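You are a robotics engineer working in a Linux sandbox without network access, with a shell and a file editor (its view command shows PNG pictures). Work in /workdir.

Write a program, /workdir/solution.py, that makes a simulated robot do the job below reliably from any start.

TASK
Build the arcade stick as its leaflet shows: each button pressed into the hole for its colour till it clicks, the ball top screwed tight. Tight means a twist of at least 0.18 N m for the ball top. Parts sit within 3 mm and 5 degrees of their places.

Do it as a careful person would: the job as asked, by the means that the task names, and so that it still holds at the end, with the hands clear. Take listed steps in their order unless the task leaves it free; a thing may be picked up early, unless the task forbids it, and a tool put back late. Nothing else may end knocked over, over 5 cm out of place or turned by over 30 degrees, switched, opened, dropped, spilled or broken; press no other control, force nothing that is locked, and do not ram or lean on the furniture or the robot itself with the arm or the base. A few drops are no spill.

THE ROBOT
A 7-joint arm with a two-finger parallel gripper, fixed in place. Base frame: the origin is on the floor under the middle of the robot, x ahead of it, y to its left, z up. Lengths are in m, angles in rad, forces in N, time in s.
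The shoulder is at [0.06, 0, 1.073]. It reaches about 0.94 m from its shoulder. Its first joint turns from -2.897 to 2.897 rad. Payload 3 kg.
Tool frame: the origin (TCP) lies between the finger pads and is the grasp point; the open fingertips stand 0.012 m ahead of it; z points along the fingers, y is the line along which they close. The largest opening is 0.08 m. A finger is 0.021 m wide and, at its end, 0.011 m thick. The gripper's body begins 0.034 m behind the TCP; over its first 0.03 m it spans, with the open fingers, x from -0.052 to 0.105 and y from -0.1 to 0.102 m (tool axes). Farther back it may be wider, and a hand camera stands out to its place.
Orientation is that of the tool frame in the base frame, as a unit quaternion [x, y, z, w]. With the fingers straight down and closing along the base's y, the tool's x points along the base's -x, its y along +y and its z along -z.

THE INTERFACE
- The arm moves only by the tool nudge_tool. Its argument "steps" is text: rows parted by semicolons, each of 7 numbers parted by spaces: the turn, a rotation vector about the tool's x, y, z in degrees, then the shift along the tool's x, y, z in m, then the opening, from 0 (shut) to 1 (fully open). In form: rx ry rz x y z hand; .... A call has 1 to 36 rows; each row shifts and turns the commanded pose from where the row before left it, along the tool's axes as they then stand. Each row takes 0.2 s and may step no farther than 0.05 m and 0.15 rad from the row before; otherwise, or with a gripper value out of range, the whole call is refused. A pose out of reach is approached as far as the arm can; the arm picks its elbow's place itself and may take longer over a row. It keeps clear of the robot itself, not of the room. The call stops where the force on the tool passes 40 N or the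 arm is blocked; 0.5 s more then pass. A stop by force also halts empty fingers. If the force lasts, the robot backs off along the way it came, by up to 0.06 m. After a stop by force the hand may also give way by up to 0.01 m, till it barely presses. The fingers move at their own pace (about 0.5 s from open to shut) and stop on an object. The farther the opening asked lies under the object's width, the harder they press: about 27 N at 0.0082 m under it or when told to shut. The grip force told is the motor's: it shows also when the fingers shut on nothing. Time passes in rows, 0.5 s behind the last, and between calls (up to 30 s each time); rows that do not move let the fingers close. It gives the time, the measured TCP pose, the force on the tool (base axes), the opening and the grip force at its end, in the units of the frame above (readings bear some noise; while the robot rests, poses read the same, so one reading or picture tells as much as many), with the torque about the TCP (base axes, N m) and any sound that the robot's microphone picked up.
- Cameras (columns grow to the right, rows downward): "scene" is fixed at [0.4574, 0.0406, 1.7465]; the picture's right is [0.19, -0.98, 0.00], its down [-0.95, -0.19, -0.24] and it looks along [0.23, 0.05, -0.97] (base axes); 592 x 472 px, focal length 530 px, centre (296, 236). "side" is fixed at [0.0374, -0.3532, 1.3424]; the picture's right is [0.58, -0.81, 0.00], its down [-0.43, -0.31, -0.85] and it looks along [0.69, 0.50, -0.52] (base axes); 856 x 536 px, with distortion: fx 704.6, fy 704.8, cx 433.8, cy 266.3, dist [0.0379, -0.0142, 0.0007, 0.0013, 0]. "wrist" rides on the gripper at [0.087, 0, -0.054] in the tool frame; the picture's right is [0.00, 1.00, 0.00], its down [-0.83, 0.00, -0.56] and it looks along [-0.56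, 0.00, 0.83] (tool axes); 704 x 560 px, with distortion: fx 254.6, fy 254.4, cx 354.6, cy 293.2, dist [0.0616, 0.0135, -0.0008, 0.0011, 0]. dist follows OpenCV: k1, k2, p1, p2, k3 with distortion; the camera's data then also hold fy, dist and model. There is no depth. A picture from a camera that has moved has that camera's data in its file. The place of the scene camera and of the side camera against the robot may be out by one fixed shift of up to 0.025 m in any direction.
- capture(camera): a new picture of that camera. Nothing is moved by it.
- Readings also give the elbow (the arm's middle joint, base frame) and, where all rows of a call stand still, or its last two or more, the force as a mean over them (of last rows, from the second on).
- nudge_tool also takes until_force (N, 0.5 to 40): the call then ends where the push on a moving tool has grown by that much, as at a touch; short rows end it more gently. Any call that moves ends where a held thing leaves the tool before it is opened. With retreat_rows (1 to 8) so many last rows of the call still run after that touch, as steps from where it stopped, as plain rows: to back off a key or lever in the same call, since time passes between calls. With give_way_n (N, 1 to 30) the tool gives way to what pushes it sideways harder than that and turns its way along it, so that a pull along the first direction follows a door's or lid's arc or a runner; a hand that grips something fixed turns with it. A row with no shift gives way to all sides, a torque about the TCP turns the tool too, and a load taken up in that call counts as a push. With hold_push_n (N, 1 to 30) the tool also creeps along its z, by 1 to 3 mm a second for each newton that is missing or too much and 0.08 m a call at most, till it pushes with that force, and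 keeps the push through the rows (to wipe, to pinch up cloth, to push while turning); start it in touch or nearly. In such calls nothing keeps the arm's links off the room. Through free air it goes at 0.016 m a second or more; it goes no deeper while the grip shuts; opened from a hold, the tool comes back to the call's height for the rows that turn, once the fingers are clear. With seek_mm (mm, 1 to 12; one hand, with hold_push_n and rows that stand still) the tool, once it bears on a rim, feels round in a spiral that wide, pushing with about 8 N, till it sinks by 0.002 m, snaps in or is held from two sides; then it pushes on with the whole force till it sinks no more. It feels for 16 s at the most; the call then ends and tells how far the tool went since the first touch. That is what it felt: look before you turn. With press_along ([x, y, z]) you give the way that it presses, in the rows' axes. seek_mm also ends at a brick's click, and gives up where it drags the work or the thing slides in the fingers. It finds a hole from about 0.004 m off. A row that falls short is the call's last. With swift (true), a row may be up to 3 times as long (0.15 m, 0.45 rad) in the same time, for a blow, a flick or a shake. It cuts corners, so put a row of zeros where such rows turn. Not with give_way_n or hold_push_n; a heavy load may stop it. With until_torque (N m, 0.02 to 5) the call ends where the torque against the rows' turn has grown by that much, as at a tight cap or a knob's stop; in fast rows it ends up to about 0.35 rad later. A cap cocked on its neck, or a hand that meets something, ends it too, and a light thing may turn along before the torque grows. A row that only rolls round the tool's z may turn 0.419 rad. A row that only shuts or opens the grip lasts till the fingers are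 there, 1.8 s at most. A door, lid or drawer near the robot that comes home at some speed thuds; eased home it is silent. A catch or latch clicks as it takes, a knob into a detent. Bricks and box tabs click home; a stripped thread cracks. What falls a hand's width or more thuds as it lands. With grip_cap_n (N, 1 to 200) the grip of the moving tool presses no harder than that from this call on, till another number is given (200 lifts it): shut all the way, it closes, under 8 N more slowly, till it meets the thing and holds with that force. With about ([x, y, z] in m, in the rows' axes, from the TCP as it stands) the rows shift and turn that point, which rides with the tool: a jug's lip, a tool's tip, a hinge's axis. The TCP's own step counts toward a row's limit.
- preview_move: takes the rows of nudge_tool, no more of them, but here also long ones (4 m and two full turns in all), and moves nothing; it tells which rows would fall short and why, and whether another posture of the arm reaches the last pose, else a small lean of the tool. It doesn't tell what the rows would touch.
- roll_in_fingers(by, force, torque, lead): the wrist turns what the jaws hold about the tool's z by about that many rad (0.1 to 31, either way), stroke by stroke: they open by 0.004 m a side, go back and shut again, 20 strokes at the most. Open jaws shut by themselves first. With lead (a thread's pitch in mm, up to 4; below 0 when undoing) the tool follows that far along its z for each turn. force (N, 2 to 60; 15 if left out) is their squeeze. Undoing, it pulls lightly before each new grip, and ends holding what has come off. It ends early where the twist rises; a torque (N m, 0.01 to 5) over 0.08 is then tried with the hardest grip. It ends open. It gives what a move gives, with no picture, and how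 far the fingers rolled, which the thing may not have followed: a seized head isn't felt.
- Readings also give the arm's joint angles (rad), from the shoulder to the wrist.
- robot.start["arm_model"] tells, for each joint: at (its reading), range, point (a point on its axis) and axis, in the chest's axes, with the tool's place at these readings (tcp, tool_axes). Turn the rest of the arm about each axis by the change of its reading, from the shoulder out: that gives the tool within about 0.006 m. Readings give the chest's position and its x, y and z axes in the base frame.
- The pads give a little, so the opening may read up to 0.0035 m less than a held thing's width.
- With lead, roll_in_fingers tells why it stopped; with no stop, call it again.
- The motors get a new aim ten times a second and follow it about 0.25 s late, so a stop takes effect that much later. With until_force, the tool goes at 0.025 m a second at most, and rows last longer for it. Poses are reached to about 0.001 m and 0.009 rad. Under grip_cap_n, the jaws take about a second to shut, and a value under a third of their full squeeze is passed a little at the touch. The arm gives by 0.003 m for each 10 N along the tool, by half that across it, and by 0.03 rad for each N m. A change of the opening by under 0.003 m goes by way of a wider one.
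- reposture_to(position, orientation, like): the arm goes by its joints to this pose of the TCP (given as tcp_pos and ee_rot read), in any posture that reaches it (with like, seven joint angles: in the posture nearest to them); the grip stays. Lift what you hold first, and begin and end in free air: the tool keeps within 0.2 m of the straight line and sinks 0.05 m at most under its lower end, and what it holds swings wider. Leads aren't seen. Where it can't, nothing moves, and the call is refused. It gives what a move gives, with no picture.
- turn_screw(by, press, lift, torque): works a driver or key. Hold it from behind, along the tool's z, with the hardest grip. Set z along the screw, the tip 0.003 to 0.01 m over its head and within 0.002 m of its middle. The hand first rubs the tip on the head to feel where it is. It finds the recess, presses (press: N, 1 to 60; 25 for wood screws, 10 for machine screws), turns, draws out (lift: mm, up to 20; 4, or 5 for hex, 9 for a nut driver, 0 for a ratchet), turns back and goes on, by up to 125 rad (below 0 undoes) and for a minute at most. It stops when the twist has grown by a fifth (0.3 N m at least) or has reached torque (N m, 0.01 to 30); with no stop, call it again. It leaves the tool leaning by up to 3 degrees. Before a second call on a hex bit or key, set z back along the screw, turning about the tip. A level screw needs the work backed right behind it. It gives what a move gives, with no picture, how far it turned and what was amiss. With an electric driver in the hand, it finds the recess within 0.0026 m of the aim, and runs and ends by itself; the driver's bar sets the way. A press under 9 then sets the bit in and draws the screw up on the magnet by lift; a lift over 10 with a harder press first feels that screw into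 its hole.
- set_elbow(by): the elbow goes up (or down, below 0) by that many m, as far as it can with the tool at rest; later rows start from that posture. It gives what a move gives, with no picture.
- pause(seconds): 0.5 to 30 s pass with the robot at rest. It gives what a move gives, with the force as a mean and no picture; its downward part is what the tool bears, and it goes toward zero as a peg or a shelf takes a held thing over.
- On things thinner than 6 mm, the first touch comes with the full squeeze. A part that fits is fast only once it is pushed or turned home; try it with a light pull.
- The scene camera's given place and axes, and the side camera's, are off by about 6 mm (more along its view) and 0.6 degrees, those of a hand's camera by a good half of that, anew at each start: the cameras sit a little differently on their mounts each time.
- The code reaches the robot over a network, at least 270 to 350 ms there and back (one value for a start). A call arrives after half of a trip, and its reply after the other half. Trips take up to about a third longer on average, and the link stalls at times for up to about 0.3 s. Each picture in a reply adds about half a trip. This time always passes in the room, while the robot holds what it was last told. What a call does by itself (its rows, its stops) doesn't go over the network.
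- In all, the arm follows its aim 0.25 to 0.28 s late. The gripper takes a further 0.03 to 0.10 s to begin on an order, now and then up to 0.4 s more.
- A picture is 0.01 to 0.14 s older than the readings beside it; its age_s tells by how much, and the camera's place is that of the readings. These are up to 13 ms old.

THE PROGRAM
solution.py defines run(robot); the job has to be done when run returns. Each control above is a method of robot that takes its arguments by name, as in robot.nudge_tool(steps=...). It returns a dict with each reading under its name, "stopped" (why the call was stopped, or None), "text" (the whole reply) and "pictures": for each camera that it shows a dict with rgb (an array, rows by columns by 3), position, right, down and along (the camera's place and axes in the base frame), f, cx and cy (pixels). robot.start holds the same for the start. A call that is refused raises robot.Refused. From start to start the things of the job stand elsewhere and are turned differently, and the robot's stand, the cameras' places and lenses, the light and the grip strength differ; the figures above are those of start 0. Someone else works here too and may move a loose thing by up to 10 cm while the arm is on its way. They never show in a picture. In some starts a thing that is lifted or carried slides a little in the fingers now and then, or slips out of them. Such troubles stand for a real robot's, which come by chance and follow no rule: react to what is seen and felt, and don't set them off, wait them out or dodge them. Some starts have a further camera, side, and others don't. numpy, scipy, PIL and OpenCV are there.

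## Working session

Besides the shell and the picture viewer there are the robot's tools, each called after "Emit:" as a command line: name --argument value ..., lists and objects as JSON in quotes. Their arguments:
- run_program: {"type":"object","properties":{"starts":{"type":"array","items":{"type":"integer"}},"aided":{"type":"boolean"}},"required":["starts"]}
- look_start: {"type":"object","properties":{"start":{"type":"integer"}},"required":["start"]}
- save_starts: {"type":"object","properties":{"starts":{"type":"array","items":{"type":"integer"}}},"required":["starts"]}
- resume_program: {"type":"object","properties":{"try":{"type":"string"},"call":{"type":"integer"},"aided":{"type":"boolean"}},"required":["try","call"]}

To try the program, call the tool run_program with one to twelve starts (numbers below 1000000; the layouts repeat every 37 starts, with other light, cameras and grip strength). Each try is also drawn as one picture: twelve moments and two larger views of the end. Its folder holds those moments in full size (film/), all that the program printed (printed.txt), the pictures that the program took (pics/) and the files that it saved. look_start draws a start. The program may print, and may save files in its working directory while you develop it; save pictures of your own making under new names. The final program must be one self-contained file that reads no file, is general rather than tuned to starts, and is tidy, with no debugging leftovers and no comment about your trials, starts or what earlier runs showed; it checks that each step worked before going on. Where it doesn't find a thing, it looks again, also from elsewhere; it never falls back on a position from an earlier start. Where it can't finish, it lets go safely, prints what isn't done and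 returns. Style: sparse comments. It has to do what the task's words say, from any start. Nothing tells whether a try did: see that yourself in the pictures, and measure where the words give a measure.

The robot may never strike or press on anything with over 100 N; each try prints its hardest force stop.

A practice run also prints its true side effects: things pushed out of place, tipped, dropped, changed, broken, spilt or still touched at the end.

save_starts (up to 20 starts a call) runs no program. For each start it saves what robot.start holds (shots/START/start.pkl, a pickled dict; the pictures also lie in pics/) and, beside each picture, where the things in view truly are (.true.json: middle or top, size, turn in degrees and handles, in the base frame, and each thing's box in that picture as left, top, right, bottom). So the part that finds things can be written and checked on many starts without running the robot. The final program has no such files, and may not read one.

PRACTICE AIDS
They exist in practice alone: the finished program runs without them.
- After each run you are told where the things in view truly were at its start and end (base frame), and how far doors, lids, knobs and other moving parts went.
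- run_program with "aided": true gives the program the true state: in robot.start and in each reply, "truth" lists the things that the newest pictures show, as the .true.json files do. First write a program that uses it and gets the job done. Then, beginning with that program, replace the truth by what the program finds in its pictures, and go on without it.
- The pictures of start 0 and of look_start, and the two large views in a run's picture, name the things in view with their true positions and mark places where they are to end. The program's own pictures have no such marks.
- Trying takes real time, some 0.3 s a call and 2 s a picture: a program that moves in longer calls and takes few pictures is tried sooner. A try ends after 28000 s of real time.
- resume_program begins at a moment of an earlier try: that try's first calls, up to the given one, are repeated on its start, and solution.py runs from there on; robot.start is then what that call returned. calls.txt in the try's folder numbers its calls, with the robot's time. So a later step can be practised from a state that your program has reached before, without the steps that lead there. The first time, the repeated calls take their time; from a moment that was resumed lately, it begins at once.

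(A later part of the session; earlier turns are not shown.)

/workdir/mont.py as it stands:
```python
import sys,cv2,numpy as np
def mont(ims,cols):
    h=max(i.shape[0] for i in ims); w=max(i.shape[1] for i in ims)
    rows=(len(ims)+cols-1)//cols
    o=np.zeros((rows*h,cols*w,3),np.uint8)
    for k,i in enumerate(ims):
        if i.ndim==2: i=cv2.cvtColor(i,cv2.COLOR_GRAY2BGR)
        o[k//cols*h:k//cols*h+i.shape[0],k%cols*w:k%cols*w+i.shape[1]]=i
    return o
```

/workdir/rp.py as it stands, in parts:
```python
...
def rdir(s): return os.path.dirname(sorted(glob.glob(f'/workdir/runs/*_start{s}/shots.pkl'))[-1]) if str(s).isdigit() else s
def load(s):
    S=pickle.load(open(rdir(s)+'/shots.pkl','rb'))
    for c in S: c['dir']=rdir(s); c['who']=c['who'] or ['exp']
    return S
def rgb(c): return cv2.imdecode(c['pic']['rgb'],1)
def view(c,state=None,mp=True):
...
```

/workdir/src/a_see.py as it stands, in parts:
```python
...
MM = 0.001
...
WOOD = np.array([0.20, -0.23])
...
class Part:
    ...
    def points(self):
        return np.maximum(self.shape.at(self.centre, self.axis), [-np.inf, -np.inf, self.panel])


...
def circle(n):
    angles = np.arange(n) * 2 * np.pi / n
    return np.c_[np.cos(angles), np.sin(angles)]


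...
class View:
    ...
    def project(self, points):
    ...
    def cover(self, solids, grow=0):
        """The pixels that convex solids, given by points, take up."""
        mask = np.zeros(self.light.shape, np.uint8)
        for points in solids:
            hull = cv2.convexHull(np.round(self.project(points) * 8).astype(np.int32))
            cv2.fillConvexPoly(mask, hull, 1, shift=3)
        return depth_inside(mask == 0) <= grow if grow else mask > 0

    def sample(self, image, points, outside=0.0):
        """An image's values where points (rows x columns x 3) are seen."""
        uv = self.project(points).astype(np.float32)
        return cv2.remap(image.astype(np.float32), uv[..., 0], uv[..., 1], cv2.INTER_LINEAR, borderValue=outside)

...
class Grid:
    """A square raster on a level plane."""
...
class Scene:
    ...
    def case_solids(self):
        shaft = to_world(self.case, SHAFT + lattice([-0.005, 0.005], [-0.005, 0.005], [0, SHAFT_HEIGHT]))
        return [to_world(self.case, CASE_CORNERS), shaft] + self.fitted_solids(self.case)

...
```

Emit:
run_program --starts '[19,21,22,24,25,27,29,30,33,34,74,127]' --aided true

```text
start 19: the program ran to its end; ended at 1244 s after 289 calls; force stops 0; side effects: none; picture: runs/035_start19/film.png
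truly, at the start (base frame, m): arcade stick case middle [0.198, -0.501, 0.786], turned -178.0 degrees; shaft sleeve middle [0.419, -0.751, 0.754], turned -116.0 degrees; dust washer middle [0.432, -0.664, 0.763], turned 179.0 degrees; arcade button middle [0.476, -0.486, 0.753], turned 164.0 degrees; arcade button middle [0.581, -0.375, 0.753], turned 91.0 degrees; arcade button middle [0.36, -0.738, 0.753], turned -51.0 degrees; arcade button middle [0.491, -0.407, 0.753], turned -16.0 degrees; arcade button middle [0.444, -0.584, 0.753], turned -61.0 degrees; arcade button middle [0.391, -0.482, 0.753], turned 35.0 degrees; arcade button middle [0.583, -0.48, 0.753], turned -10.0 degrees; arcade button middle [0.169, -0.681, 0.753], turned 125.0 degrees; small start button middle [0.466, -0.739, 0.753], turned 0.0 degrees; ball top middle [0.533, -0.564, 0.756], turned 54.0 degrees; memory stick middle [-0.031, -0.548, 0.769], turned -180.0 degrees; thumb nut middle [-0.03, -0.425, 0.762], turned 180.0 degrees; thumb nut middle [-0.066, -0.425, 0.762], turned 180.0 degrees
truly, at the end (base frame, m): arcade stick case middle [0.199, -0.499, 0.786], turned -177.0 degrees; shaft sleeve middle [0.284, -0.487, 0.808], turned -114.0 degrees; dust washer middle [0.284, -0.487, 0.795], turned 180.0 degrees; arcade button middle [0.197, -0.505, 0.789], turned 165.0 degrees; arcade button middle [0.098, -0.479, 0.789], turned 47.0 degrees; arcade button middle [0.203, -0.466, 0.789], turned -53.0 degrees; arcade button middle [0.17, -0.482, 0.789], turned -15.0 degrees; arcade button middle [0.129, -0.522, 0.789], turned -150.0 degrees; arcade button middle [0.092, -0.518, 0.789], turned 36.0 degrees; arcade button middle [0.134, -0.483, 0.789], turned -48.0 degrees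; arcade button middle [0.164, -0.521, 0.789], turned 172.0 degrees; small start button middle [0.234, -0.564, 0.789], turned 1.0 degrees; ball top middle [0.284, -0.487, 0.838], turned 114.0 degrees; peg stand middle [0.437, -0.664, 0.753], turned 179.0 degrees; memory stick middle [-0.031, -0.548, 0.769], turned -180.0 degrees; thumb nut middle [-0.03, -0.425, 0.762], turned 180.0 degrees
The arcade stick is built.
calls 289 pics 72 simt 1243.1 cpu 338

start 21: the program ran to its end; ended at 1246 s after 282 calls; force stops 0; side effects: none; picture: runs/035_start21/film.png
truly, at the start (base frame, m): arcade stick case middle [0.337, 0.375, 0.786], turned -44.0 degrees; shaft sleeve middle [0.463, 0.453, 0.754], turned 133.0 degrees; dust washer middle [0.263, 0.661, 0.763], turned -45.0 degrees; arcade button middle [0.419, 0.655, 0.753], turned 121.0 degrees; arcade button middle [0.149, 0.599, 0.753], turned -85.0 degrees; arcade button middle [0.061, 0.559, 0.753], turned -106.0 degrees; arcade button middle [0.051, 0.668, 0.753], turned -121.0 degrees; arcade button middle [0.104, 0.46, 0.753], turned -84.0 degrees; arcade button middle [0.013, 0.602, 0.753], turned -163.0 degrees; arcade button middle [0.209, 0.623, 0.753], turned 50.0 degrees; arcade button middle [0.175, 0.508, 0.753], turned -156.0 degrees; small start button middle [0.472, 0.517, 0.753], turned 178.0 degrees; ball top middle [0.132, 0.682, 0.756], turned 49.0 degrees; memory stick middle [0.516, 0.259, 0.769], turned -45.0 degrees; peg stand middle [0.26, 0.664, 0.753], turned -45.0 degrees; glue stick middle [0.643, 0.453, 0.788], turned -45.0 degrees
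truly, at the end (base frame, m): arcade stick case middle [0.336, 0.374, 0.786], turned -44.0 degrees; shaft sleeve middle [0.27, 0.427, 0.808], turned 133.0 degrees; dust washer middle [0.27, 0.428, 0.795], turned -45.0 degrees; arcade button middle [0.342, 0.377, 0.789], turned 121.0 degrees; arcade button middle [0.391, 0.286, 0.789], turned -85.0 degrees; arcade button middle [0.31, 0.354, 0.789], turned -166.0 degrees; arcade button middle [0.343, 0.341, 0.789], turned -155.0 degrees; arcade button middle [0.401, 0.338, 0.789], turned -69.0 degrees; arcade button middle [0.423, 0.309, 0.789], turned -163.0 degrees; arcade button middle [0.369, 0.315, 0.789], turned 52.0 degrees; arcade button middle [0.376, 0.364, 0.789], turned -134.0 degrees; small start button middle [0.36, 0.444, 0.789], turned 178.0 degrees; ball top middle [0.27, 0.428, 0.838], turned 123.0 degrees; peg stand middle [0.26, 0.664, 0.753], turned -45.0 degrees; memory stick middle [0.516, 0.259, 0.769], turned -45.0 degrees; thumb nut middle [0.428, 0.173, 0.762], turned -45.0 degrees
The arcade stick is built.
calls 282 pics 72 simt 1245.2 cpu 334

start 22: the program ran to its end; ended at 1632 s after 375 calls; force stops 2, the hardest at 40 N; side effects: none; picture: runs/035_start22/film.png
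truly, at the start (base frame, m): arcade stick case middle [0.384, 0.222, 0.786], turned -90.0 degrees; shaft sleeve middle [0.352, 0.632, 0.754], turned 64.0 degrees; dust washer middle [0.568, 0.485, 0.763], turned -90.0 degrees; arcade button middle [0.371, 0.436, 0.753], turned -47.0 degrees; arcade button middle [0.295, 0.538, 0.753], turned -55.0 degrees; arcade button middle [0.406, 0.591, 0.753], turned 107.0 degrees; arcade button middle [0.635, 0.512, 0.753], turned -125.0 degrees; arcade button middle [0.646, 0.369, 0.753], turned 72.0 degrees; arcade button middle [0.642, 0.583, 0.753], turned 119.0 degrees; arcade button middle [0.501, 0.618, 0.753], turned -113.0 degrees; arcade button middle [0.562, 0.639, 0.753], turned 103.0 degrees; small start button middle [0.56, 0.338, 0.753], turned -18.0 degrees; ball top middle [0.474, 0.487, 0.756], turned 64.0 degrees; memory stick middle [0.448, 0.019, 0.769], turned -90.0 degrees; thumb nut middle [0.325, 0.02, 0.762], turned -90.0 degrees; memory stick middle [0.448, -0.031, 0.769], turned -90.0 degrees
truly, at the end (base frame, m): arcade stick case middle [0.383, 0.222, 0.786], turned -90.0 degrees; shaft sleeve middle [0.375, 0.306, 0.808], turned 65.0 degrees; dust washer middle [0.375, 0.307, 0.795], turned -90.0 degrees; arcade button middle [0.389, 0.22, 0.789], turned -47.0 degrees; arcade button middle [0.359, 0.121, 0.789], turned 167.0 degrees; arcade button middle [0.35, 0.226, 0.789], turned -162.0 degrees; arcade button middle [0.398, 0.114, 0.789], turned 107.0 degrees; arcade button middle [0.404, 0.15, 0.789], turned 132.0 degrees; arcade button middle [0.364, 0.193, 0.789], turned 125.0 degrees; arcade button middle [0.365, 0.157, 0.789], turned 169.0 degrees; arcade button middle [0.403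, 0.186, 0.789], turned 103.0 degrees; small start button middle [0.449, 0.254, 0.789], turned -17.0 degrees; ball top middle [0.375, 0.306, 0.838], turned 151.0 degrees; peg stand middle [0.568, 0.49, 0.753], turned -90.0 degrees; thumb nut middle [0.325, 0.02, 0.762], turned -90.0 degrees; memory stick middle [0.448, 0.019, 0.769], turned -90.0 degrees
again@194: the part slipped out of the fingers
again@256: the part slipped out of the fingers
The arcade stick is built.
calls 375 pics 104 simt 1631.4 cpu 481

start 24: the program ran to its end; ended at 1273 s after 290 calls; force stops 8, the hardest at 40 N; side effects: none; picture: runs/035_start24/film.png
truly, at the start (base frame, m): arcade stick case middle [0.433, 0.092, 0.786], turned -97.0 degrees; shaft sleeve middle [0.35, 0.294, 0.754], turned -159.0 degrees; dust washer middle [0.615, 0.359, 0.763], turned -90.0 degrees; arcade button middle [0.535, 0.495, 0.753], turned -145.0 degrees; arcade button middle [0.356, 0.437, 0.753], turned -16.0 degrees; arcade button middle [0.451, 0.473, 0.753], turned -37.0 degrees; arcade button middle [0.377, 0.496, 0.753], turned -23.0 degrees; arcade button middle [0.501, 0.308, 0.753], turned -156.0 degrees; arcade button middle [0.477, 0.366, 0.753], turned -93.0 degrees; arcade button middle [0.325, 0.372, 0.753], turned -29.0 degrees; arcade button middle [0.628, 0.119, 0.753], turned -176.0 degrees; small start button middle [0.428, 0.352, 0.753], turned 4.0 degrees; ball top middle [0.685, 0.456, 0.756], turned -55.0 degrees; peg stand middle [0.615, 0.364, 0.753], turned -90.0 degrees; memory stick middle [0.498, -0.131, 0.769], turned -90.0 degrees; thumb nut middle [0.375, -0.13, 0.762], turned -90.0 degrees
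truly, at the end (base frame, m): arcade stick case middle [0.432, 0.092, 0.786], turned -97.0 degrees; shaft sleeve middle [0.435, 0.177, 0.808], turned -159.0 degrees; dust washer middle [0.435, 0.177, 0.795], turned -90.0 degrees; arcade button middle [0.406, 0.03, 0.789], turned -114.0 degrees; arcade button middle [0.395, -0.005, 0.789], turned -176.0 degrees; arcade button middle [0.444, 0.018, 0.789], turned -37.0 degrees; arcade button middle [0.41, 0.066, 0.789], turned 72.0 degrees; arcade button middle [0.4, 0.101, 0.789], turned 139.0 degrees; arcade button middle [0.433, -0.017, 0.789], turned -93.0 degrees; arcade button middle [0.438, 0.089, 0.789], turned -29.0 degrees; arcade button middle [0.448, 0.054, 0.789], turned 109.0 degrees; small start button middle [0.502, 0.116, 0.789], turned 4.0 degrees; ball top middle [0.435, 0.177, 0.838], turned -54.0 degrees; peg stand middle [0.615, 0.364, 0.753], turned -90.0 degrees; memory stick middle [0.498, -0.131, 0.769], turned -90.0 degrees; thumb nut middle [0.375, -0.13, 0.762], turned -90.0 degrees
The arcade stick is built.
calls 290 pics 73 simt 1272.2 cpu 345

start 25: the program ran to its end; ended at 1364 s after 298 calls; force stops 2, the hardest at 40 N; side effects: none; picture: runs/035_start25/film.png
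truly, at the start (base frame, m): arcade stick case middle [0.418, 0.374, 0.786], turned -49.0 degrees; shaft sleeve middle [0.322, 0.805, 0.754], turned -81.0 degrees; dust washer middle [0.328, 0.678, 0.763], turned -43.0 degrees; arcade button middle [0.21, 0.653, 0.753], turned 19.0 degrees; arcade button middle [0.141, 0.699, 0.753], turned 171.0 degrees; arcade button middle [0.195, 0.581, 0.753], turned 26.0 degrees; arcade button middle [0.118, 0.56, 0.753], turned -125.0 degrees; arcade button middle [0.06, 0.628, 0.753], turned -38.0 degrees; arcade button middle [0.535, 0.479, 0.753], turned 71.0 degrees; arcade button middle [0.191, 0.75, 0.753], turned -160.0 degrees; arcade button middle [0.258, 0.559, 0.753], turned -96.0 degrees; small start button middle [0.485, 0.609, 0.753], turned -52.0 degrees; ball top middle [0.412, 0.704, 0.756], turned -161.0 degrees; thumb nut middle [0.499, 0.173, 0.762], turned -45.0 degrees; memory stick middle [0.586, 0.259, 0.769], turned -45.0 degrees; thumb nut middle [0.524, 0.148, 0.762], turned -45.0 degrees
truly, at the end (base frame, m): arcade stick case middle [0.418, 0.373, 0.786], turned -48.0 degrees; shaft sleeve middle [0.355, 0.431, 0.808], turned -72.0 degrees; dust washer middle [0.356, 0.431, 0.795], turned -43.0 degrees; arcade button middle [0.446, 0.312, 0.789], turned 30.0 degrees; arcade button middle [0.466, 0.282, 0.789], turned 120.0 degrees; arcade button middle [0.48, 0.333, 0.789], turned -58.0 degrees; arcade button middle [0.422, 0.339, 0.789], turned -125.0 degrees; arcade button middle [0.39, 0.355, 0.789], turned -128.0 degrees; arcade button middle [0.5, 0.302, 0.789], turned -1.0 degrees; arcade button middle [0.423, 0.376, 0.789], turned -159.0 degrees; arcade button middle [0.456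, 0.36, 0.789], turned -155.0 degrees; small start button middle [0.445, 0.441, 0.789], turned -51.0 degrees; ball top middle [0.355, 0.431, 0.838], turned -64.0 degrees; peg stand middle [0.324, 0.681, 0.753], turned -43.0 degrees; memory stick middle [0.586, 0.259, 0.769], turned -45.0 degrees; thumb nut middle [0.499, 0.173, 0.762], turned -45.0 degrees
The arcade stick is built.
calls 298 pics 78 simt 1363.3 cpu 361

start 27: the program ran to its end; ended at 1625 s after 352 calls; force stops 1, the hardest at 40 N; side effects: none; picture: runs/035_start27/film.png
truly, at the start (base frame, m): arcade stick case middle [0.116, -0.432, 0.786], turned 172.0 degrees; shaft sleeve middle [0.295, -0.489, 0.754], turned -82.0 degrees; dust washer middle [0.403, -0.564, 0.763], turned -177.0 degrees; arcade button middle [0.419, -0.37, 0.753], turned -114.0 degrees; arcade button middle [0.349, -0.315, 0.753], turned -173.0 degrees; arcade button middle [0.391, -0.643, 0.753], turned 136.0 degrees; arcade button middle [0.548, -0.288, 0.753], turned -171.0 degrees; arcade button middle [0.529, -0.656, 0.753], turned -159.0 degrees; arcade button middle [0.183, -0.619, 0.753], turned -145.0 degrees; arcade button middle [0.42, -0.3, 0.753], turned 13.0 degrees; arcade button middle [0.54, -0.414, 0.753], turned -9.0 degrees; small start button middle [0.399, -0.486, 0.753], turned 128.0 degrees; ball top middle [0.552, -0.521, 0.756], turned 6.0 degrees
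truly, at the end (base frame, m): arcade stick case middle [0.116, -0.431, 0.786], turned 172.0 degrees; shaft sleeve middle [0.202, -0.435, 0.808], turned -82.0 degrees; dust washer middle [0.201, -0.435, 0.795], turned -176.0 degrees; arcade button middle [0.113, -0.437, 0.789], turned -113.0 degrees; arcade button middle [0.078, -0.446, 0.789], turned 139.0 degrees; arcade button middle [0.043, -0.441, 0.789], turned 78.0 degrees; arcade button middle [0.091, -0.408, 0.789], turned 143.0 degrees; arcade button middle [0.126, -0.399, 0.789], turned -144.0 degrees; arcade button middle [0.008, -0.43, 0.789], turned 156.0 degrees; arcade button middle [0.055, -0.404, 0.789], turned -54.0 degrees; arcade button middle [0.02, -0.393, 0.789], turned -117.0 degrees; small start button middle [0.139, -0.501, 0.789], turned 128.0 degrees; ball top middle [0.202, -0.435, 0.838], turned 148.0 degrees; peg stand middle [0.408, -0.563, 0.753], turned -177.0 degrees; memory stick middle [-0.081, -0.448, 0.769], turned -180.0 degrees; thumb nut middle [-0.08, -0.325, 0.762], turned 180.0 degrees
The arcade stick is built.
calls 352 pics 100 simt 1624.4 cpu 478

start 29: the program ran to its end; ended at 954 s after 222 calls; force stops 0; side effects: none; picture: runs/035_start29/film.png
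truly, at the start (base frame, m): arcade stick case middle [0.463, 0.11, 0.786], turned -90.0 degrees; shaft sleeve middle [0.698, 0.385, 0.754], turned 46.0 degrees; dust washer middle [0.618, 0.335, 0.763], turned -90.0 degrees; arcade button middle [0.325, 0.195, 0.753], turned 30.0 degrees; arcade button middle [0.397, 0.347, 0.753], turned -90.0 degrees; arcade button middle [0.685, 0.225, 0.753], turned -148.0 degrees; arcade button middle [0.463, 0.448, 0.753], turned -69.0 degrees; arcade button middle [0.363, 0.412, 0.753], turned 145.0 degrees; arcade button middle [0.525, 0.433, 0.753], turned -47.0 degrees; arcade button middle [0.393, 0.295, 0.753], turned 83.0 degrees; arcade button middle [0.451, 0.295, 0.753], turned -109.0 degrees; small start button middle [0.615, 0.101, 0.753], turned -49.0 degrees; ball top middle [0.585, 0.472, 0.756], turned 92.0 degrees; memory stick middle [0.498, -0.131, 0.769], turned -90.0 degrees; thumb nut middle [0.375, -0.13, 0.762], turned -90.0 degrees; thumb nut middle [0.375, -0.166, 0.762], turned -90.0 degrees
truly, at the end (base frame, m): arcade stick case middle [0.463, 0.11, 0.786], turned -90.0 degrees; shaft sleeve middle [0.698, 0.385, 0.754], turned 46.0 degrees; dust washer middle [0.618, 0.335, 0.763], turned -90.0 degrees; arcade button middle [0.325, 0.195, 0.753], turned 30.0 degrees; arcade button middle [0.397, 0.347, 0.753], turned -90.0 degrees; arcade button middle [0.685, 0.225, 0.753], turned -148.0 degrees; arcade button middle [0.463, 0.448, 0.753], turned -69.0 degrees; arcade button middle [0.363, 0.412, 0.753], turned 145.0 degrees; arcade button middle [0.525, 0.433, 0.753], turned -47.0 degrees; arcade button middle [0.393, 0.295, 0.753], turned 83.0 degrees; arcade button middle [0.451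, 0.295, 0.753], turned -109.0 degrees; small start button middle [0.529, 0.142, 0.79], turned -170.0 degrees; ball top middle [0.585, 0.472, 0.756], turned 92.0 degrees; peg stand middle [0.618, 0.34, 0.753], turned -90.0 degrees; memory stick middle [0.498, -0.131, 0.769], turned -90.0 degrees; leaflet middle [0.83, 0.236, 0.873], turned -91.0 degrees
Stopped: no free way.
Not done: start button, teal button, orange button, purple button, yellow button, purple button, yellow button, teal button, orange button, sleeve, washer, ball
calls 222 pics 86 simt 954.1 cpu 389

start 30: the program ran to its end; ended at 1374 s after 307 calls; force stops 1, the hardest at 40 N; side effects: none; picture: runs/035_start30/film.png
truly, at the start (base frame, m): arcade stick case middle [0.494, 0.223, 0.786], turned 168.0 degrees; shaft sleeve middle [0.689, 0.474, 0.754], turned 90.0 degrees; dust washer middle [0.612, 0.51, 0.763], turned -86.0 degrees; arcade button middle [0.392, 0.633, 0.753], turned -131.0 degrees; arcade button middle [0.414, 0.43, 0.753], turned 54.0 degrees; arcade button middle [0.566, 0.658, 0.753], turned 159.0 degrees; arcade button middle [0.345, 0.56, 0.753], turned 164.0 degrees; arcade button middle [0.478, 0.622, 0.753], turned 89.0 degrees; arcade button middle [0.5, 0.423, 0.753], turned 169.0 degrees; arcade button middle [0.33, 0.456, 0.753], turned -95.0 degrees; arcade button middle [0.708, 0.368, 0.753], turned -60.0 degrees; small start button middle [0.396, 0.491, 0.753], turned 46.0 degrees; ball top middle [0.329, 0.631, 0.756], turned -42.0 degrees
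truly, at the end (base frame, m): arcade stick case middle [0.493, 0.222, 0.786], turned 167.0 degrees; shaft sleeve middle [0.578, 0.211, 0.808], turned 90.0 degrees; dust washer middle [0.578, 0.211, 0.795], turned -87.0 degrees; arcade button middle [0.434, 0.255, 0.789], turned -124.0 degrees; arcade button middle [0.454, 0.21, 0.789], turned 58.0 degrees; arcade button middle [0.505, 0.253, 0.789], turned 145.0 degrees; arcade button middle [0.47, 0.247, 0.789], turned 158.0 degrees; arcade button middle [0.419, 0.218, 0.789], turned 14.0 degrees; arcade button middle [0.385, 0.232, 0.789], turned 138.0 degrees; arcade button middle [0.49, 0.217, 0.789], turned -95.0 degrees; arcade button middle [0.401, 0.269, 0.789], turned -61.0 degrees; small start button middle [0.51, 0.151, 0.789], turned 26.0 degrees; ball top middle [0.578, 0.211, 0.838], turned -38.0 degrees; glue stick middle [0.725, 0.065, 0.788], turned -90.0 degrees; memory stick middle [0.498, 0.019, 0.769], turned -90.0 degrees; memory stick middle [0.498, -0.031, 0.769], turned -90.0 degrees
The arcade stick is built.
calls 307 pics 85 simt 1373.5 cpu 403

start 33: the program ran to its end; ended at 1606 s after 369 calls; force stops 3, the hardest at 40 N; side effects: none; picture: runs/035_start33/film.png
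truly, at the start (base frame, m): arcade stick case middle [0.413, 0.21, 0.786], turned -90.0 degrees; shaft sleeve middle [0.31, 0.468, 0.754], turned 125.0 degrees; dust washer middle [0.568, 0.435, 0.763], turned -90.0 degrees; arcade button middle [0.327, 0.533, 0.753], turned -53.0 degrees; arcade button middle [0.581, 0.255, 0.753], turned -90.0 degrees; arcade button middle [0.628, 0.586, 0.753], turned -62.0 degrees; arcade button middle [0.339, 0.6, 0.753], turned 36.0 degrees; arcade button middle [0.463, 0.398, 0.753], turned -18.0 degrees; arcade button middle [0.382, 0.438, 0.753], turned 104.0 degrees; arcade button middle [0.272, 0.261, 0.753], turned 62.0 degrees; arcade button middle [0.291, 0.4, 0.753], turned -11.0 degrees; small start button middle [0.438, 0.53, 0.753], turned -164.0 degrees; ball top middle [0.627, 0.387, 0.756], turned -13.0 degrees
truly, at the end (base frame, m): arcade stick case middle [0.411, 0.208, 0.786], turned -88.0 degrees; shaft sleeve middle [0.4, 0.293, 0.808], turned 125.0 degrees; dust washer middle [0.4, 0.292, 0.795], turned -89.0 degrees; arcade button middle [0.393, 0.143, 0.789], turned -53.0 degrees; arcade button middle [0.432, 0.173, 0.789], turned -141.0 degrees; arcade button middle [0.378, 0.212, 0.789], turned -31.0 degrees; arcade button middle [0.393, 0.179, 0.789], turned -12.0 degrees; arcade button middle [0.433, 0.137, 0.789], turned -16.0 degrees; arcade button middle [0.428, 0.101, 0.789], turned 106.0 degrees; arcade button middle [0.417, 0.206, 0.789], turned 63.0 degrees; arcade button middle [0.388, 0.107, 0.789], turned -10.0 degrees; small start button middle [0.476, 0.242, 0.789], turned -163.0 degrees; ball top middle [0.4, 0.293, 0.838], turned -30.0 degrees; peg stand middle [0.568,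 0.44, 0.753], turned -90.0 degrees; memory stick middle [0.448, -0.031, 0.769], turned -90.0 degrees; leaflet middle [0.785, 0.332, 0.873], turned -89.0 degrees
again@325: the thread does not take
The arcade stick is built.
calls 369 pics 105 simt 1605.5 cpu 421

start 34: the program ran to its end; ended at 1287 s after 291 calls; force stops 1, the hardest at 40 N; side effects: none; picture: runs/035_start34/film.png
truly, at the start (base frame, m): arcade stick case middle [0.46, 0.204, 0.786], turned 17.0 degrees; shaft sleeve middle [0.381, 0.47, 0.754], turned 37.0 degrees; dust washer middle [0.568, 0.485, 0.763], turned -90.0 degrees; arcade button middle [0.464, 0.472, 0.753], turned 105.0 degrees; arcade button middle [0.653, 0.5, 0.753], turned 21.0 degrees; arcade button middle [0.414, 0.538, 0.753], turned 167.0 degrees; arcade button middle [0.295, 0.584, 0.753], turned -10.0 degrees; arcade button middle [0.303, 0.412, 0.753], turned -76.0 degrees; arcade button middle [0.648, 0.622, 0.753], turned -6.0 degrees; arcade button middle [0.388, 0.605, 0.753], turned 10.0 degrees; arcade button middle [0.486, 0.578, 0.753], turned 174.0 degrees; small start button middle [0.37, 0.42, 0.753], turned 41.0 degrees; ball top middle [0.634, 0.387, 0.756], turned -53.0 degrees; graphics card middle [0.571, -0.079, 0.805], turned -90.0 degrees; memory stick middle [0.448, 0.019, 0.769], turned -90.0 degrees; memory stick middle [0.448, -0.031, 0.769], turned -90.0 degrees
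truly, at the end (base frame, m): arcade stick case middle [0.46, 0.203, 0.786], turned 18.0 degrees; shaft sleeve middle [0.381, 0.169, 0.808], turned 30.0 degrees; dust washer middle [0.381, 0.17, 0.795], turned -91.0 degrees; arcade button middle [0.46, 0.209, 0.789], turned 107.0 degrees; arcade button middle [0.563, 0.21, 0.789], turned -44.0 degrees; arcade button middle [0.465, 0.17, 0.789], turned 81.0 degrees; arcade button middle [0.492, 0.194, 0.789], turned -11.0 degrees; arcade button middle [0.522, 0.244, 0.789], turned -76.0 degrees; arcade button middle [0.558, 0.249, 0.789], turned -6.0 degrees; arcade button middle [0.527, 0.204, 0.789], turned 8.0 degrees; arcade button middle [0.487, 0.233, 0.789], turned 175.0 degrees; small start button middle [0.409, 0.256, 0.789], turned 42.0 degrees; ball top middle [0.381, 0.17, 0.838], turned 43.0 degrees; memory stick middle [0.448, 0.019, 0.769], turned -90.0 degrees; thumb nut middle [0.325, 0.02, 0.762], turned -90.0 degrees; thumb nut middle [0.325, -0.016, 0.762], turned -90.0 degrees
The arcade stick is built.
calls 291 pics 74 simt 1286.2 cpu 341

start 74: the program ran to its end; ended at 1414 s after 314 calls; force stops 0; side effects: none; picture: runs/035_start74/film.png
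truly, at the start (base frame, m): arcade stick case middle [0.562, -0.096, 0.786], turned -53.0 degrees; shaft sleeve middle [0.57, 0.194, 0.754], turned -110.0 degrees; dust washer middle [0.814, 0.008, 0.763], turned -141.0 degrees; arcade button middle [0.649, 0.067, 0.753], turned -121.0 degrees; arcade button middle [0.734, 0.172, 0.753], turned -131.0 degrees; arcade button middle [0.861, -0.074, 0.753], turned -81.0 degrees; arcade button middle [0.77, 0.266, 0.753], turned 176.0 degrees; arcade button middle [0.803, 0.17, 0.753], turned -137.0 degrees; arcade button middle [0.707, 0.118, 0.753], turned 83.0 degrees; arcade button middle [0.912, 0.138, 0.753], turned -89.0 degrees; arcade button middle [0.655, 0.196, 0.753], turned 33.0 degrees; small start button middle [0.928, 0.002, 0.753], turned 171.0 degrees; ball top middle [0.802, -0.116, 0.756], turned 39.0 degrees
truly, at the end (base frame, m): arcade stick case middle [0.561, -0.095, 0.786], turned -53.0 degrees; shaft sleeve middle [0.504, -0.032, 0.808], turned -110.0 degrees; dust washer middle [0.504, -0.031, 0.795], turned -141.0 degrees; arcade button middle [0.567, -0.093, 0.789], turned -121.0 degrees; arcade button middle [0.602, -0.191, 0.789], turned -131.0 degrees; arcade button middle [0.62, -0.141, 0.789], turned -81.0 degrees; arcade button middle [0.563, -0.13, 0.789], turned -87.0 degrees; arcade button middle [0.532, -0.111, 0.789], turned -137.0 degrees; arcade button middle [0.637, -0.173, 0.789], turned 32.0 degrees; arcade button middle [0.585, -0.158, 0.789], turned 152.0 degrees; arcade button middle [0.599, -0.112, 0.789], turned -6.0 degrees; small start button middle [0.595, -0.03, 0.789], turned 153.0 degrees; ball top middle [0.504, -0.032, 0.838], turned 123.0 degrees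; memory stick middle [0.401, -0.233, 0.769], turned -135.0 degrees; memory stick middle [0.365, -0.268, 0.769], turned -135.0 degrees; peg stand middle [0.818, 0.011, 0.753], turned -141.0 degrees
again@154: the part slipped out of the fingers
The arcade stick is built.
calls 314 pics 86 simt 1413.7 cpu 393

start 127: the program ran to its end; ended at 1551 s after 349 calls; force stops 3, the hardest at 40 N; side effects: none; picture: runs/035_start127/film.png
truly, at the start (base frame, m): arcade stick case middle [0.389, 0.212, 0.786], turned 85.0 degrees; shaft sleeve middle [0.457, 0.58, 0.754], turned 152.0 degrees; dust washer middle [0.627, 0.435, 0.763], turned -92.0 degrees; arcade button middle [0.394, 0.594, 0.753], turned 4.0 degrees; arcade button middle [0.394, 0.455, 0.753], turned 34.0 degrees; arcade button middle [0.586, 0.25, 0.753], turned -47.0 degrees; arcade button middle [0.575, 0.626, 0.753], turned -138.0 degrees; arcade button middle [0.661, 0.623, 0.753], turned 132.0 degrees; arcade button middle [0.333, 0.471, 0.753], turned 143.0 degrees; arcade button middle [0.294, 0.575, 0.753], turned 53.0 degrees; arcade button middle [0.491, 0.474, 0.753], turned 105.0 degrees; small start button middle [0.53, 0.36, 0.753], turned -104.0 degrees; ball top middle [0.495, 0.652, 0.756], turned -93.0 degrees; peg stand middle [0.627, 0.44, 0.753], turned -92.0 degrees
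truly, at the end (base frame, m): arcade stick case middle [0.385, 0.209, 0.786], turned 83.0 degrees; shaft sleeve middle [0.383, 0.123, 0.808], turned 147.0 degrees; dust washer middle [0.383, 0.122, 0.795], turned -91.0 degrees; arcade button middle [0.411, 0.271, 0.789], turned 2.0 degrees; arcade button middle [0.369, 0.246, 0.789], turned 10.0 degrees; arcade button middle [0.373, 0.282, 0.789], turned -6.0 degrees; arcade button middle [0.407, 0.235, 0.789], turned 2.0 degrees; arcade button middle [0.417, 0.2, 0.789], turned 164.0 degrees; arcade button middle [0.383, 0.317, 0.789], turned 168.0 degrees; arcade button middle [0.379, 0.211, 0.789], turned 51.0 degrees; arcade button middle [0.421, 0.306, 0.789], turned 103.0 degrees; small start button middle [0.316, 0.184, 0.789], turned -153.0 degrees; ball top middle [0.383, 0.123, 0.838], turned 27.0 degrees; memory stick middle [0.448, 0.019, 0.769], turned -90.0 degrees; thumb nut middle [0.325, 0.02, 0.762], turned -90.0 degrees; thumb nut middle [0.325, -0.016, 0.762], turned -90.0 degrees
The arcade stick is built.
calls 349 pics 93 simt 1550.9 cpu 480
```

```bash
cd /workdir && grep -n "NOPLAN\|SETBACK\|plan " runs/035_start29/log.txt | head -30 | cut -c1-220; echo; cat lg.py
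```

```text
26:    plan [437.7 352.  960. ] spin 0 pitch 0 legs 4 gaps [90 99 99 99 99 99 99 99 99 99]
30:    plan [629.  376.2 960. ] spin 0 pitch 0 legs 4 gaps [59 99 99 99 99 99 99 99 99 99]
34:    plan [634.1 150.2 960. ] spin -0 pitch 0 legs 4 gaps [99 99 99 99 99 99 99 99 99 99]
38:    plan [335. 112. 960.] spin 0 pitch 30 legs 4 gaps [99 99 99 99 99 99 99 99 99 99]
42:    plan [432.4 440.8 960. ] spin 5 pitch 0 legs 4 gaps [13 99 99 99 99 99 99 99 99 99]
46:    NOPLAN [614.3 102.4 766.5] 882
47:    NOPLAN [614.3 102.4 766.5] 882
48:    plan [619.  104.3 766.5] spin 12 pitch 40 legs 6 gaps [99 99  0 18  9 36 99 24 99 30]
52:    plan [614.6 101.7 766.5] spin -10 pitch 20 legs 4 gaps [99 99  0 59 10 29 99 36 99 53]
56:    plan [614.6 101.7 766.5] spin -10 pitch 20 legs 4 gaps [99 99  0 59 10 29 99 35 99 53]
61:    NOPLAN [614.1 101.8 766.5] 882
62:    NOPLAN [614.1 101.8 766.5] 882
63:    plan [619.1 101.8 766.5] spin -10 pitch 20 legs 4 gaps [99 99 -1 55 10 27 99 40 99 54]
67:    plan [614.5 101.9 766.5] spin -10 pitch 20 legs 4 gaps [99 99  0 59 10 29 99 35 99 53]
71:    plan [614.4 101.9 766.5] spin -11 pitch 20 legs 4 gaps [99 99  0 60 10 29 99 35 99 53]
75:    NOPLAN [529.7 142.8 809.8] 245
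80:    NOPLAN [ 580.7  142.5 1040. ] 1
84:    plan [463.3 110.5 980. ] spin 0 pitch 0 legs 4 gaps [99 99 99 99 99 99 99 99 99 99]
89:    plan [639.6  13.1 767.2] spin -16 pitch 20 legs 4 gaps [99 16 27 34 11 84 99 45 99 99]
94:    plan [639.6  13.1 767.2] spin -16 pitch 20 legs 4 gaps [99 16 27 34 11 84 99 46 99 99]
102:    plan [463.6 110.5 950. ] spin -60 pitch 0 legs 4 gaps [99 99 74 99 99 99 99 99 99 99]
106:    plan [463.5 110.  950. ] spin 60 pitch 0 legs 4 gaps [99 99 70 99 99 99 99 99 99 99]
110:    plan [463.6 109.9 950. ] spin 180 pitch 0 legs 4 gaps [99 99 84 99 99 99 99 99 99 99]
115:    plan [529.5 142.2 930. ] spin 0 pitch 0 legs 4 gaps [99 99 25 99 99 99 99 99 99 99]
119:    plan [529.4 142.5 930. ] spin 120 pitch 0 legs 4 gaps [99 99 21 99 99 99 99 99 99 99]
123:    plan [529.5 142.1 930. ] spin 180 pitch 30 legs 4 gaps [99 99 24 99 99 99 99 99 99 99]
127:    plan [638.4  14.1 766.5] spin -31 pitch 0 legs 6 gaps [99 29 41 31 13 98 99 11 99 99]
132:    plan [638.4  14.1 766.5] spin -31 pitch 0 legs 4 gaps [99 29 41 31 13 98 99 11 99 99]
137:    plan [638.4  14.1 766.5] spin -31 pitch 0 legs 4 gaps [99 29 41 31 13 98 99 11 99 99]
141:    NOPLAN [530.8 142.6 808.7] 245

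import sys,re,glob
# lg.py START|dir [from] [to] [pattern]
d=sorted(glob.glob('runs/*_start%s/log.txt'%sys.argv[1]))[-1][:-8] if sys.argv[1].isdigit() else sys.argv[1]
a,b=(int(sys.argv[2]),int(sys.argv[3])) if len(sys.argv)>3 else (0,10**6)
pat=sys.argv[4] if len(sys.argv)>4 else ''
n=0
for l in open(d+'/log.txt'):
    m=re.match(r'(\d+) ',l)
    if m: n=int(m.group(1))
    if not a<=n<=b: continue
    l=re.sub(r"\['mean force[^\]]*\]'\]",'',l.rstrip())
    l=re.sub(r"'mean force[^\]]*\]',? ?",'',l)
    l=re.sub(r" q \[[^\]]*\]",'',l)
    l=re.sub(r"nudge (move<)*",'',l)
    l=re.sub(r"stopped in row (\d+): the force on the tool changed.*",r'TOUCH\1',l)
    l=re.sub(r"'stops so far[^']*',? ?",'',l).replace('[]','')
    l=re.sub(r"\s+",' ',l)
    l=re.sub(r"loose [^|]*",'',l) if 'loose' not in pat else l
    if re.search(pat,l): print(l[:200])
```

View /workdir/runs/035_start29/film.png

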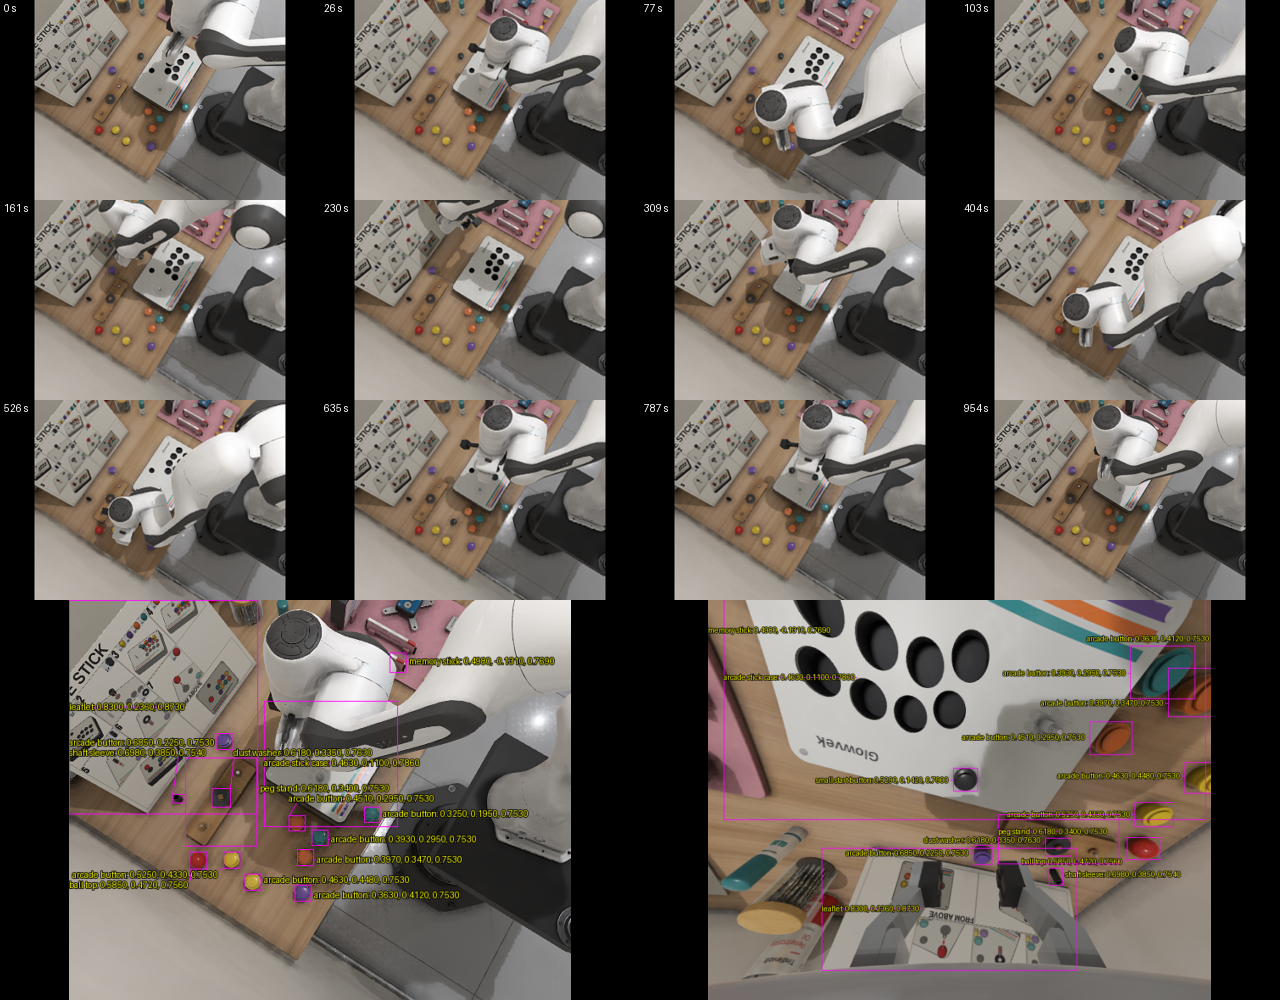

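```bash
cd /workdir && cat > d19.py <<'EOF'
from rp import *
s=sys.argv[1]
S=load(s); m=pickle.load(open(rdir(s)+'/map.pkl','rb'))
idx=[i for i,c in enumerate(S) if c['who'][0]=='survey' or 'tour' in c['who']][:12]
print([(i,S[i]['who']) for i in idx])
ims=[]
for i in [int(a) for a in sys.argv[2].split(',')]:
    sc,v=view(S[i],S[20]['state'])
    g=Grid(m['corner']+.72,sc.desk,.72,4*MM)
    im=np.ascontiguousarray(rgb(S[i])[...,::-1])
    for name,col in (('to_tall',(0,0,255)),('to_mat',(255,0,0)),('to_sheet',(0,200,0))):
        edge=(m[name]<0)&(m[name]>-.006)&(m['off_desk']<0)
        for u in v.project(g.points[edge]).astype(int): cv2.circle(im,tuple(u),1,col,-1)
    ims.append(im)
cv2.imwrite('v/a.png',mont(ims,2))
EOF
python d19.py 29 8,9,10,11
```

```text
[(8, ['survey', 'build']), (9, ['survey', 'build']), (10, ['survey', 'build']), (11, ['survey', 'build']), (12, ['view_from_above', 'tour']), (13, ['view_from_above', 'tour']), (14, ['view_from_above', 'tour']), (15, ['view_from_above', 'tour']), (16, ['view_from_above', 'tour'])]
```

View /workdir/v/a.png

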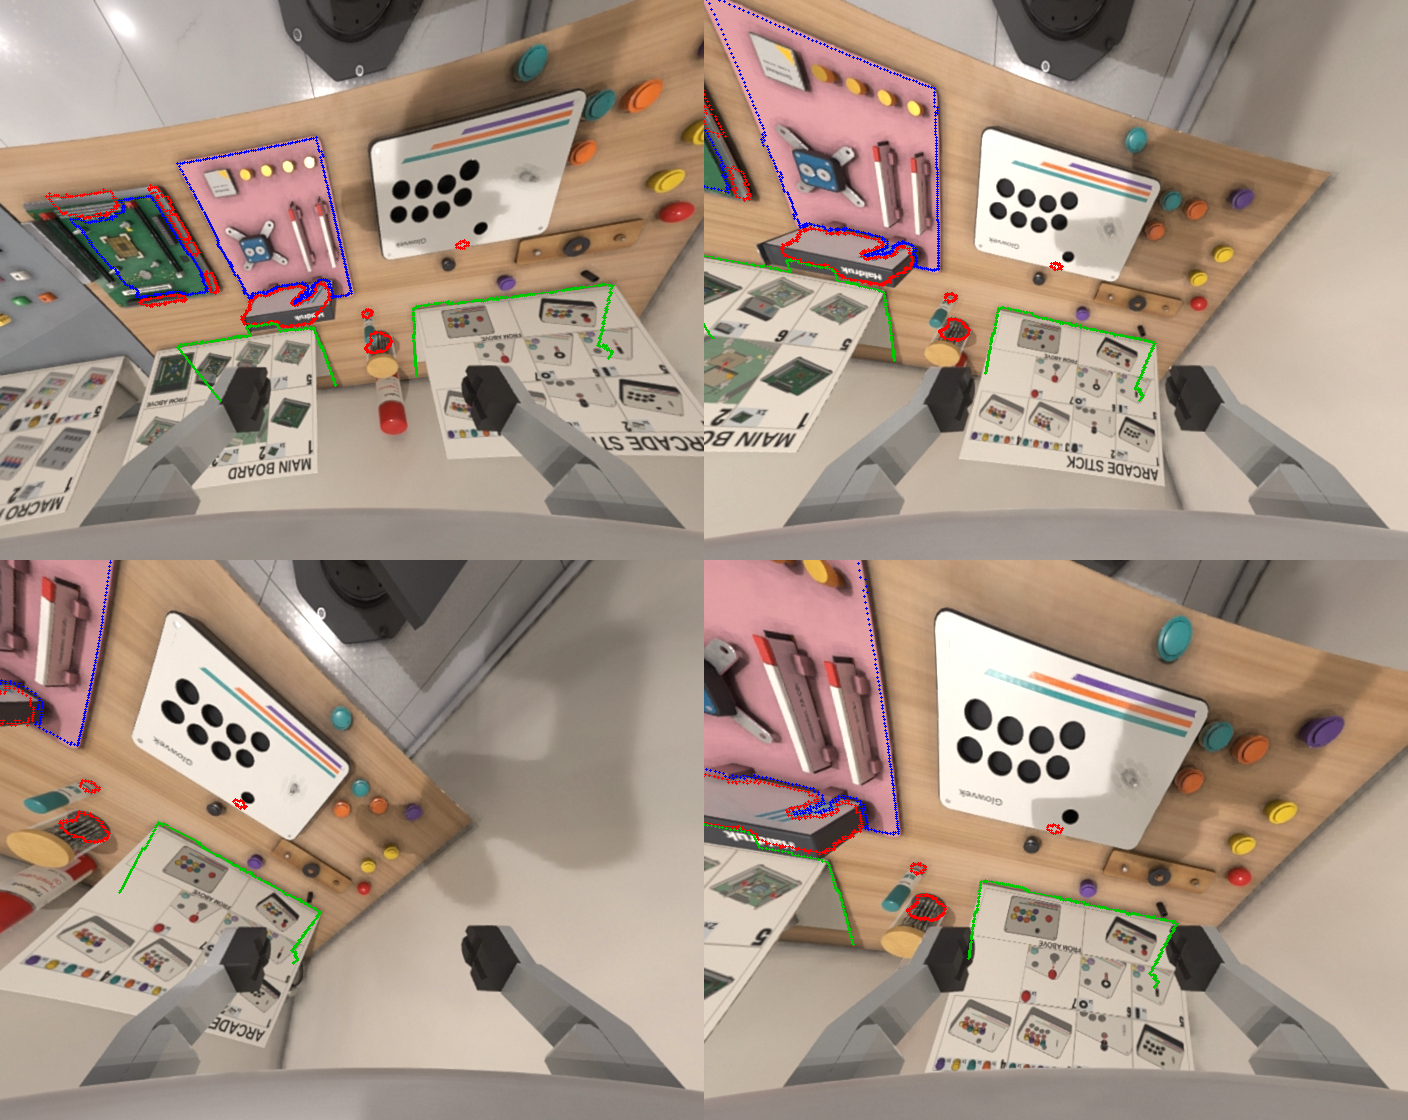

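```bash
cd /workdir && python d19.py 29 13,14,15,16 >/dev/null
```

```text
(no output)
```

View /workdir/v/a.png

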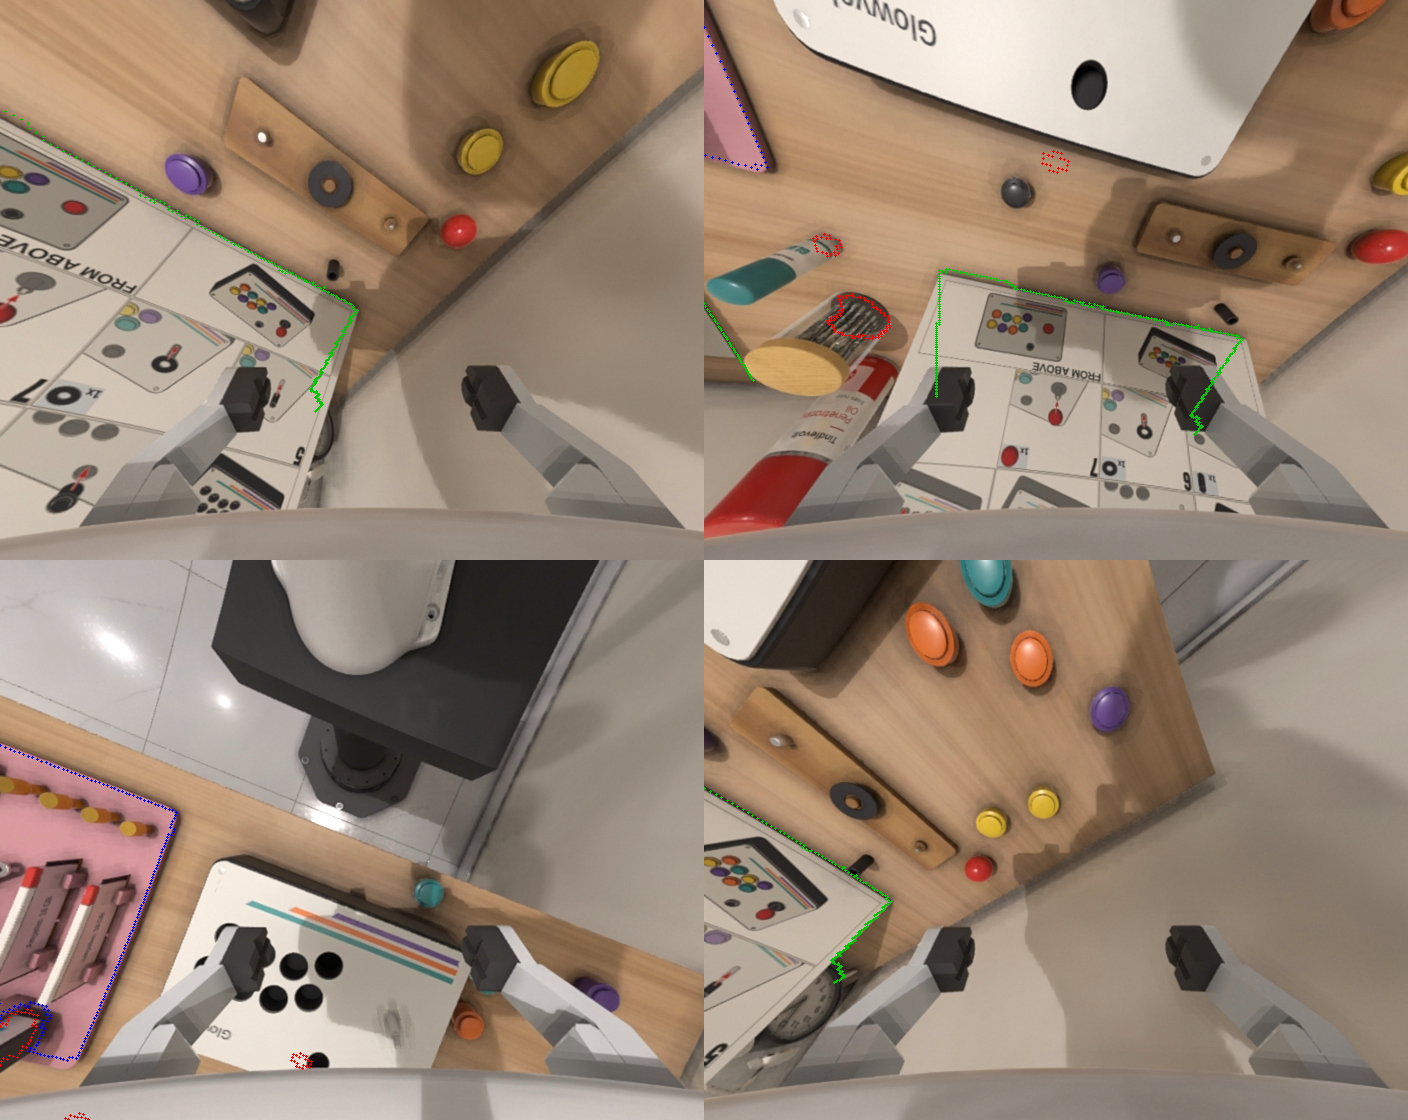

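```bash
cd /workdir && cat > d20.py <<'EOF'
from rp import *
S=load(29); m=pickle.load(open(rdir(29)+'/map.pkl','rb'))
np.set_printoptions(precision=3)
ims=[]
for i in range(8,17):
    sc,v=view(S[i]); g=Grid(m['corner']+.72,sc.desk,.72,4*MM)
    pts=g.points[(m['to_tall']<0)&(np.linalg.norm(g.points[...,:2]-[.585,.13],axis=-1)<.04)]
    sight=v.sample(~(v.hand|v.cover(sc.case_solids(),2)),pts[None])[0]
    print(i,len(pts),pts.mean(0),'sight',sight.mean(),'chroma',v.sample(v.chroma,pts[None])[0].mean(0),'light',v.sample(v.light,pts[None])[0].mean(),'level',v.level,'wood',v.sample(v.wood,pts[None]).mean(), 'medwood',np.median(v.chroma[v.wood],0),sc.white)
    if i==14:
        glare=(np.linalg.norm(v.chroma-0.6*WOOD,axis=2)<0.08)&(v.light>v.level)
        im=rgb(S[i])[...,::-1].copy(); im2=im.copy(); im2[v.wood]=(0,200,0); im2[glare&~v.wood]=(255,0,0); cv2.imwrite('v/a.png',np.hstack([im,im2]))
EOF
python d20.py
```

```text
8 27 [0.583 0.133 0.74 ] sight 0.0 chroma [ 0.031 -0.031] light 173.7837 level 174.94803 wood 0.019675925 medwood [ 0.174 -0.191] [1.065 1.006 0.928]
9 27 [0.583 0.133 0.74 ] sight 0.0 chroma [0.006 0.007] light 235.60567 level 185.4826 wood 0.0 medwood [ 0.175 -0.193] [1.065 1.006 0.928]
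10 27 [0.583 0.133 0.74 ] sight 0.0 chroma [-0.014  0.025] light 233.45595 level 176.79704 wood 0.0 medwood [ 0.173 -0.193] [1.065 1.006 0.928]
11 27 [0.583 0.133 0.74 ] sight 0.0 chroma [ 0.012 -0.01 ] light 181.04002 level 178.45886 wood 0.0 medwood [ 0.179 -0.197] [1.065 1.006 0.928]
12 27 [0.583 0.133 0.74 ] sight 0.0 chroma [-0.014  0.031] light 226.81529 level 156.9413 wood 0.0 medwood [ 0.187 -0.202] [1.065 1.006 0.928]
13 27 [0.583 0.133 0.74 ] sight 0.0 chroma [0. 0.] light 0.0 level 165.4213 wood 0.0 medwood [ 0.184 -0.2  ] [1.065 1.006 0.928]
14 27 [0.583 0.133 0.74 ] sight 1.0 chroma [ 0.139 -0.136] light 159.44315 level 170.32324 wood 0.061053243 medwood [ 0.177 -0.193] [1.065 1.006 0.928]
15 27 [0.583 0.133 0.74 ] sight 0.0 chroma [-0.004  0.03 ] light 188.46275 level 174.70798 wood 0.0 medwood [ 0.176 -0.193] [1.065 1.006 0.928]
16 27 [0.583 0.133 0.74 ] sight 0.0 chroma [0. 0.] light 0.0 level 160.82466 wood 0.0 medwood [ 0.183 -0.189] [1.065 1.006 0.928]
```

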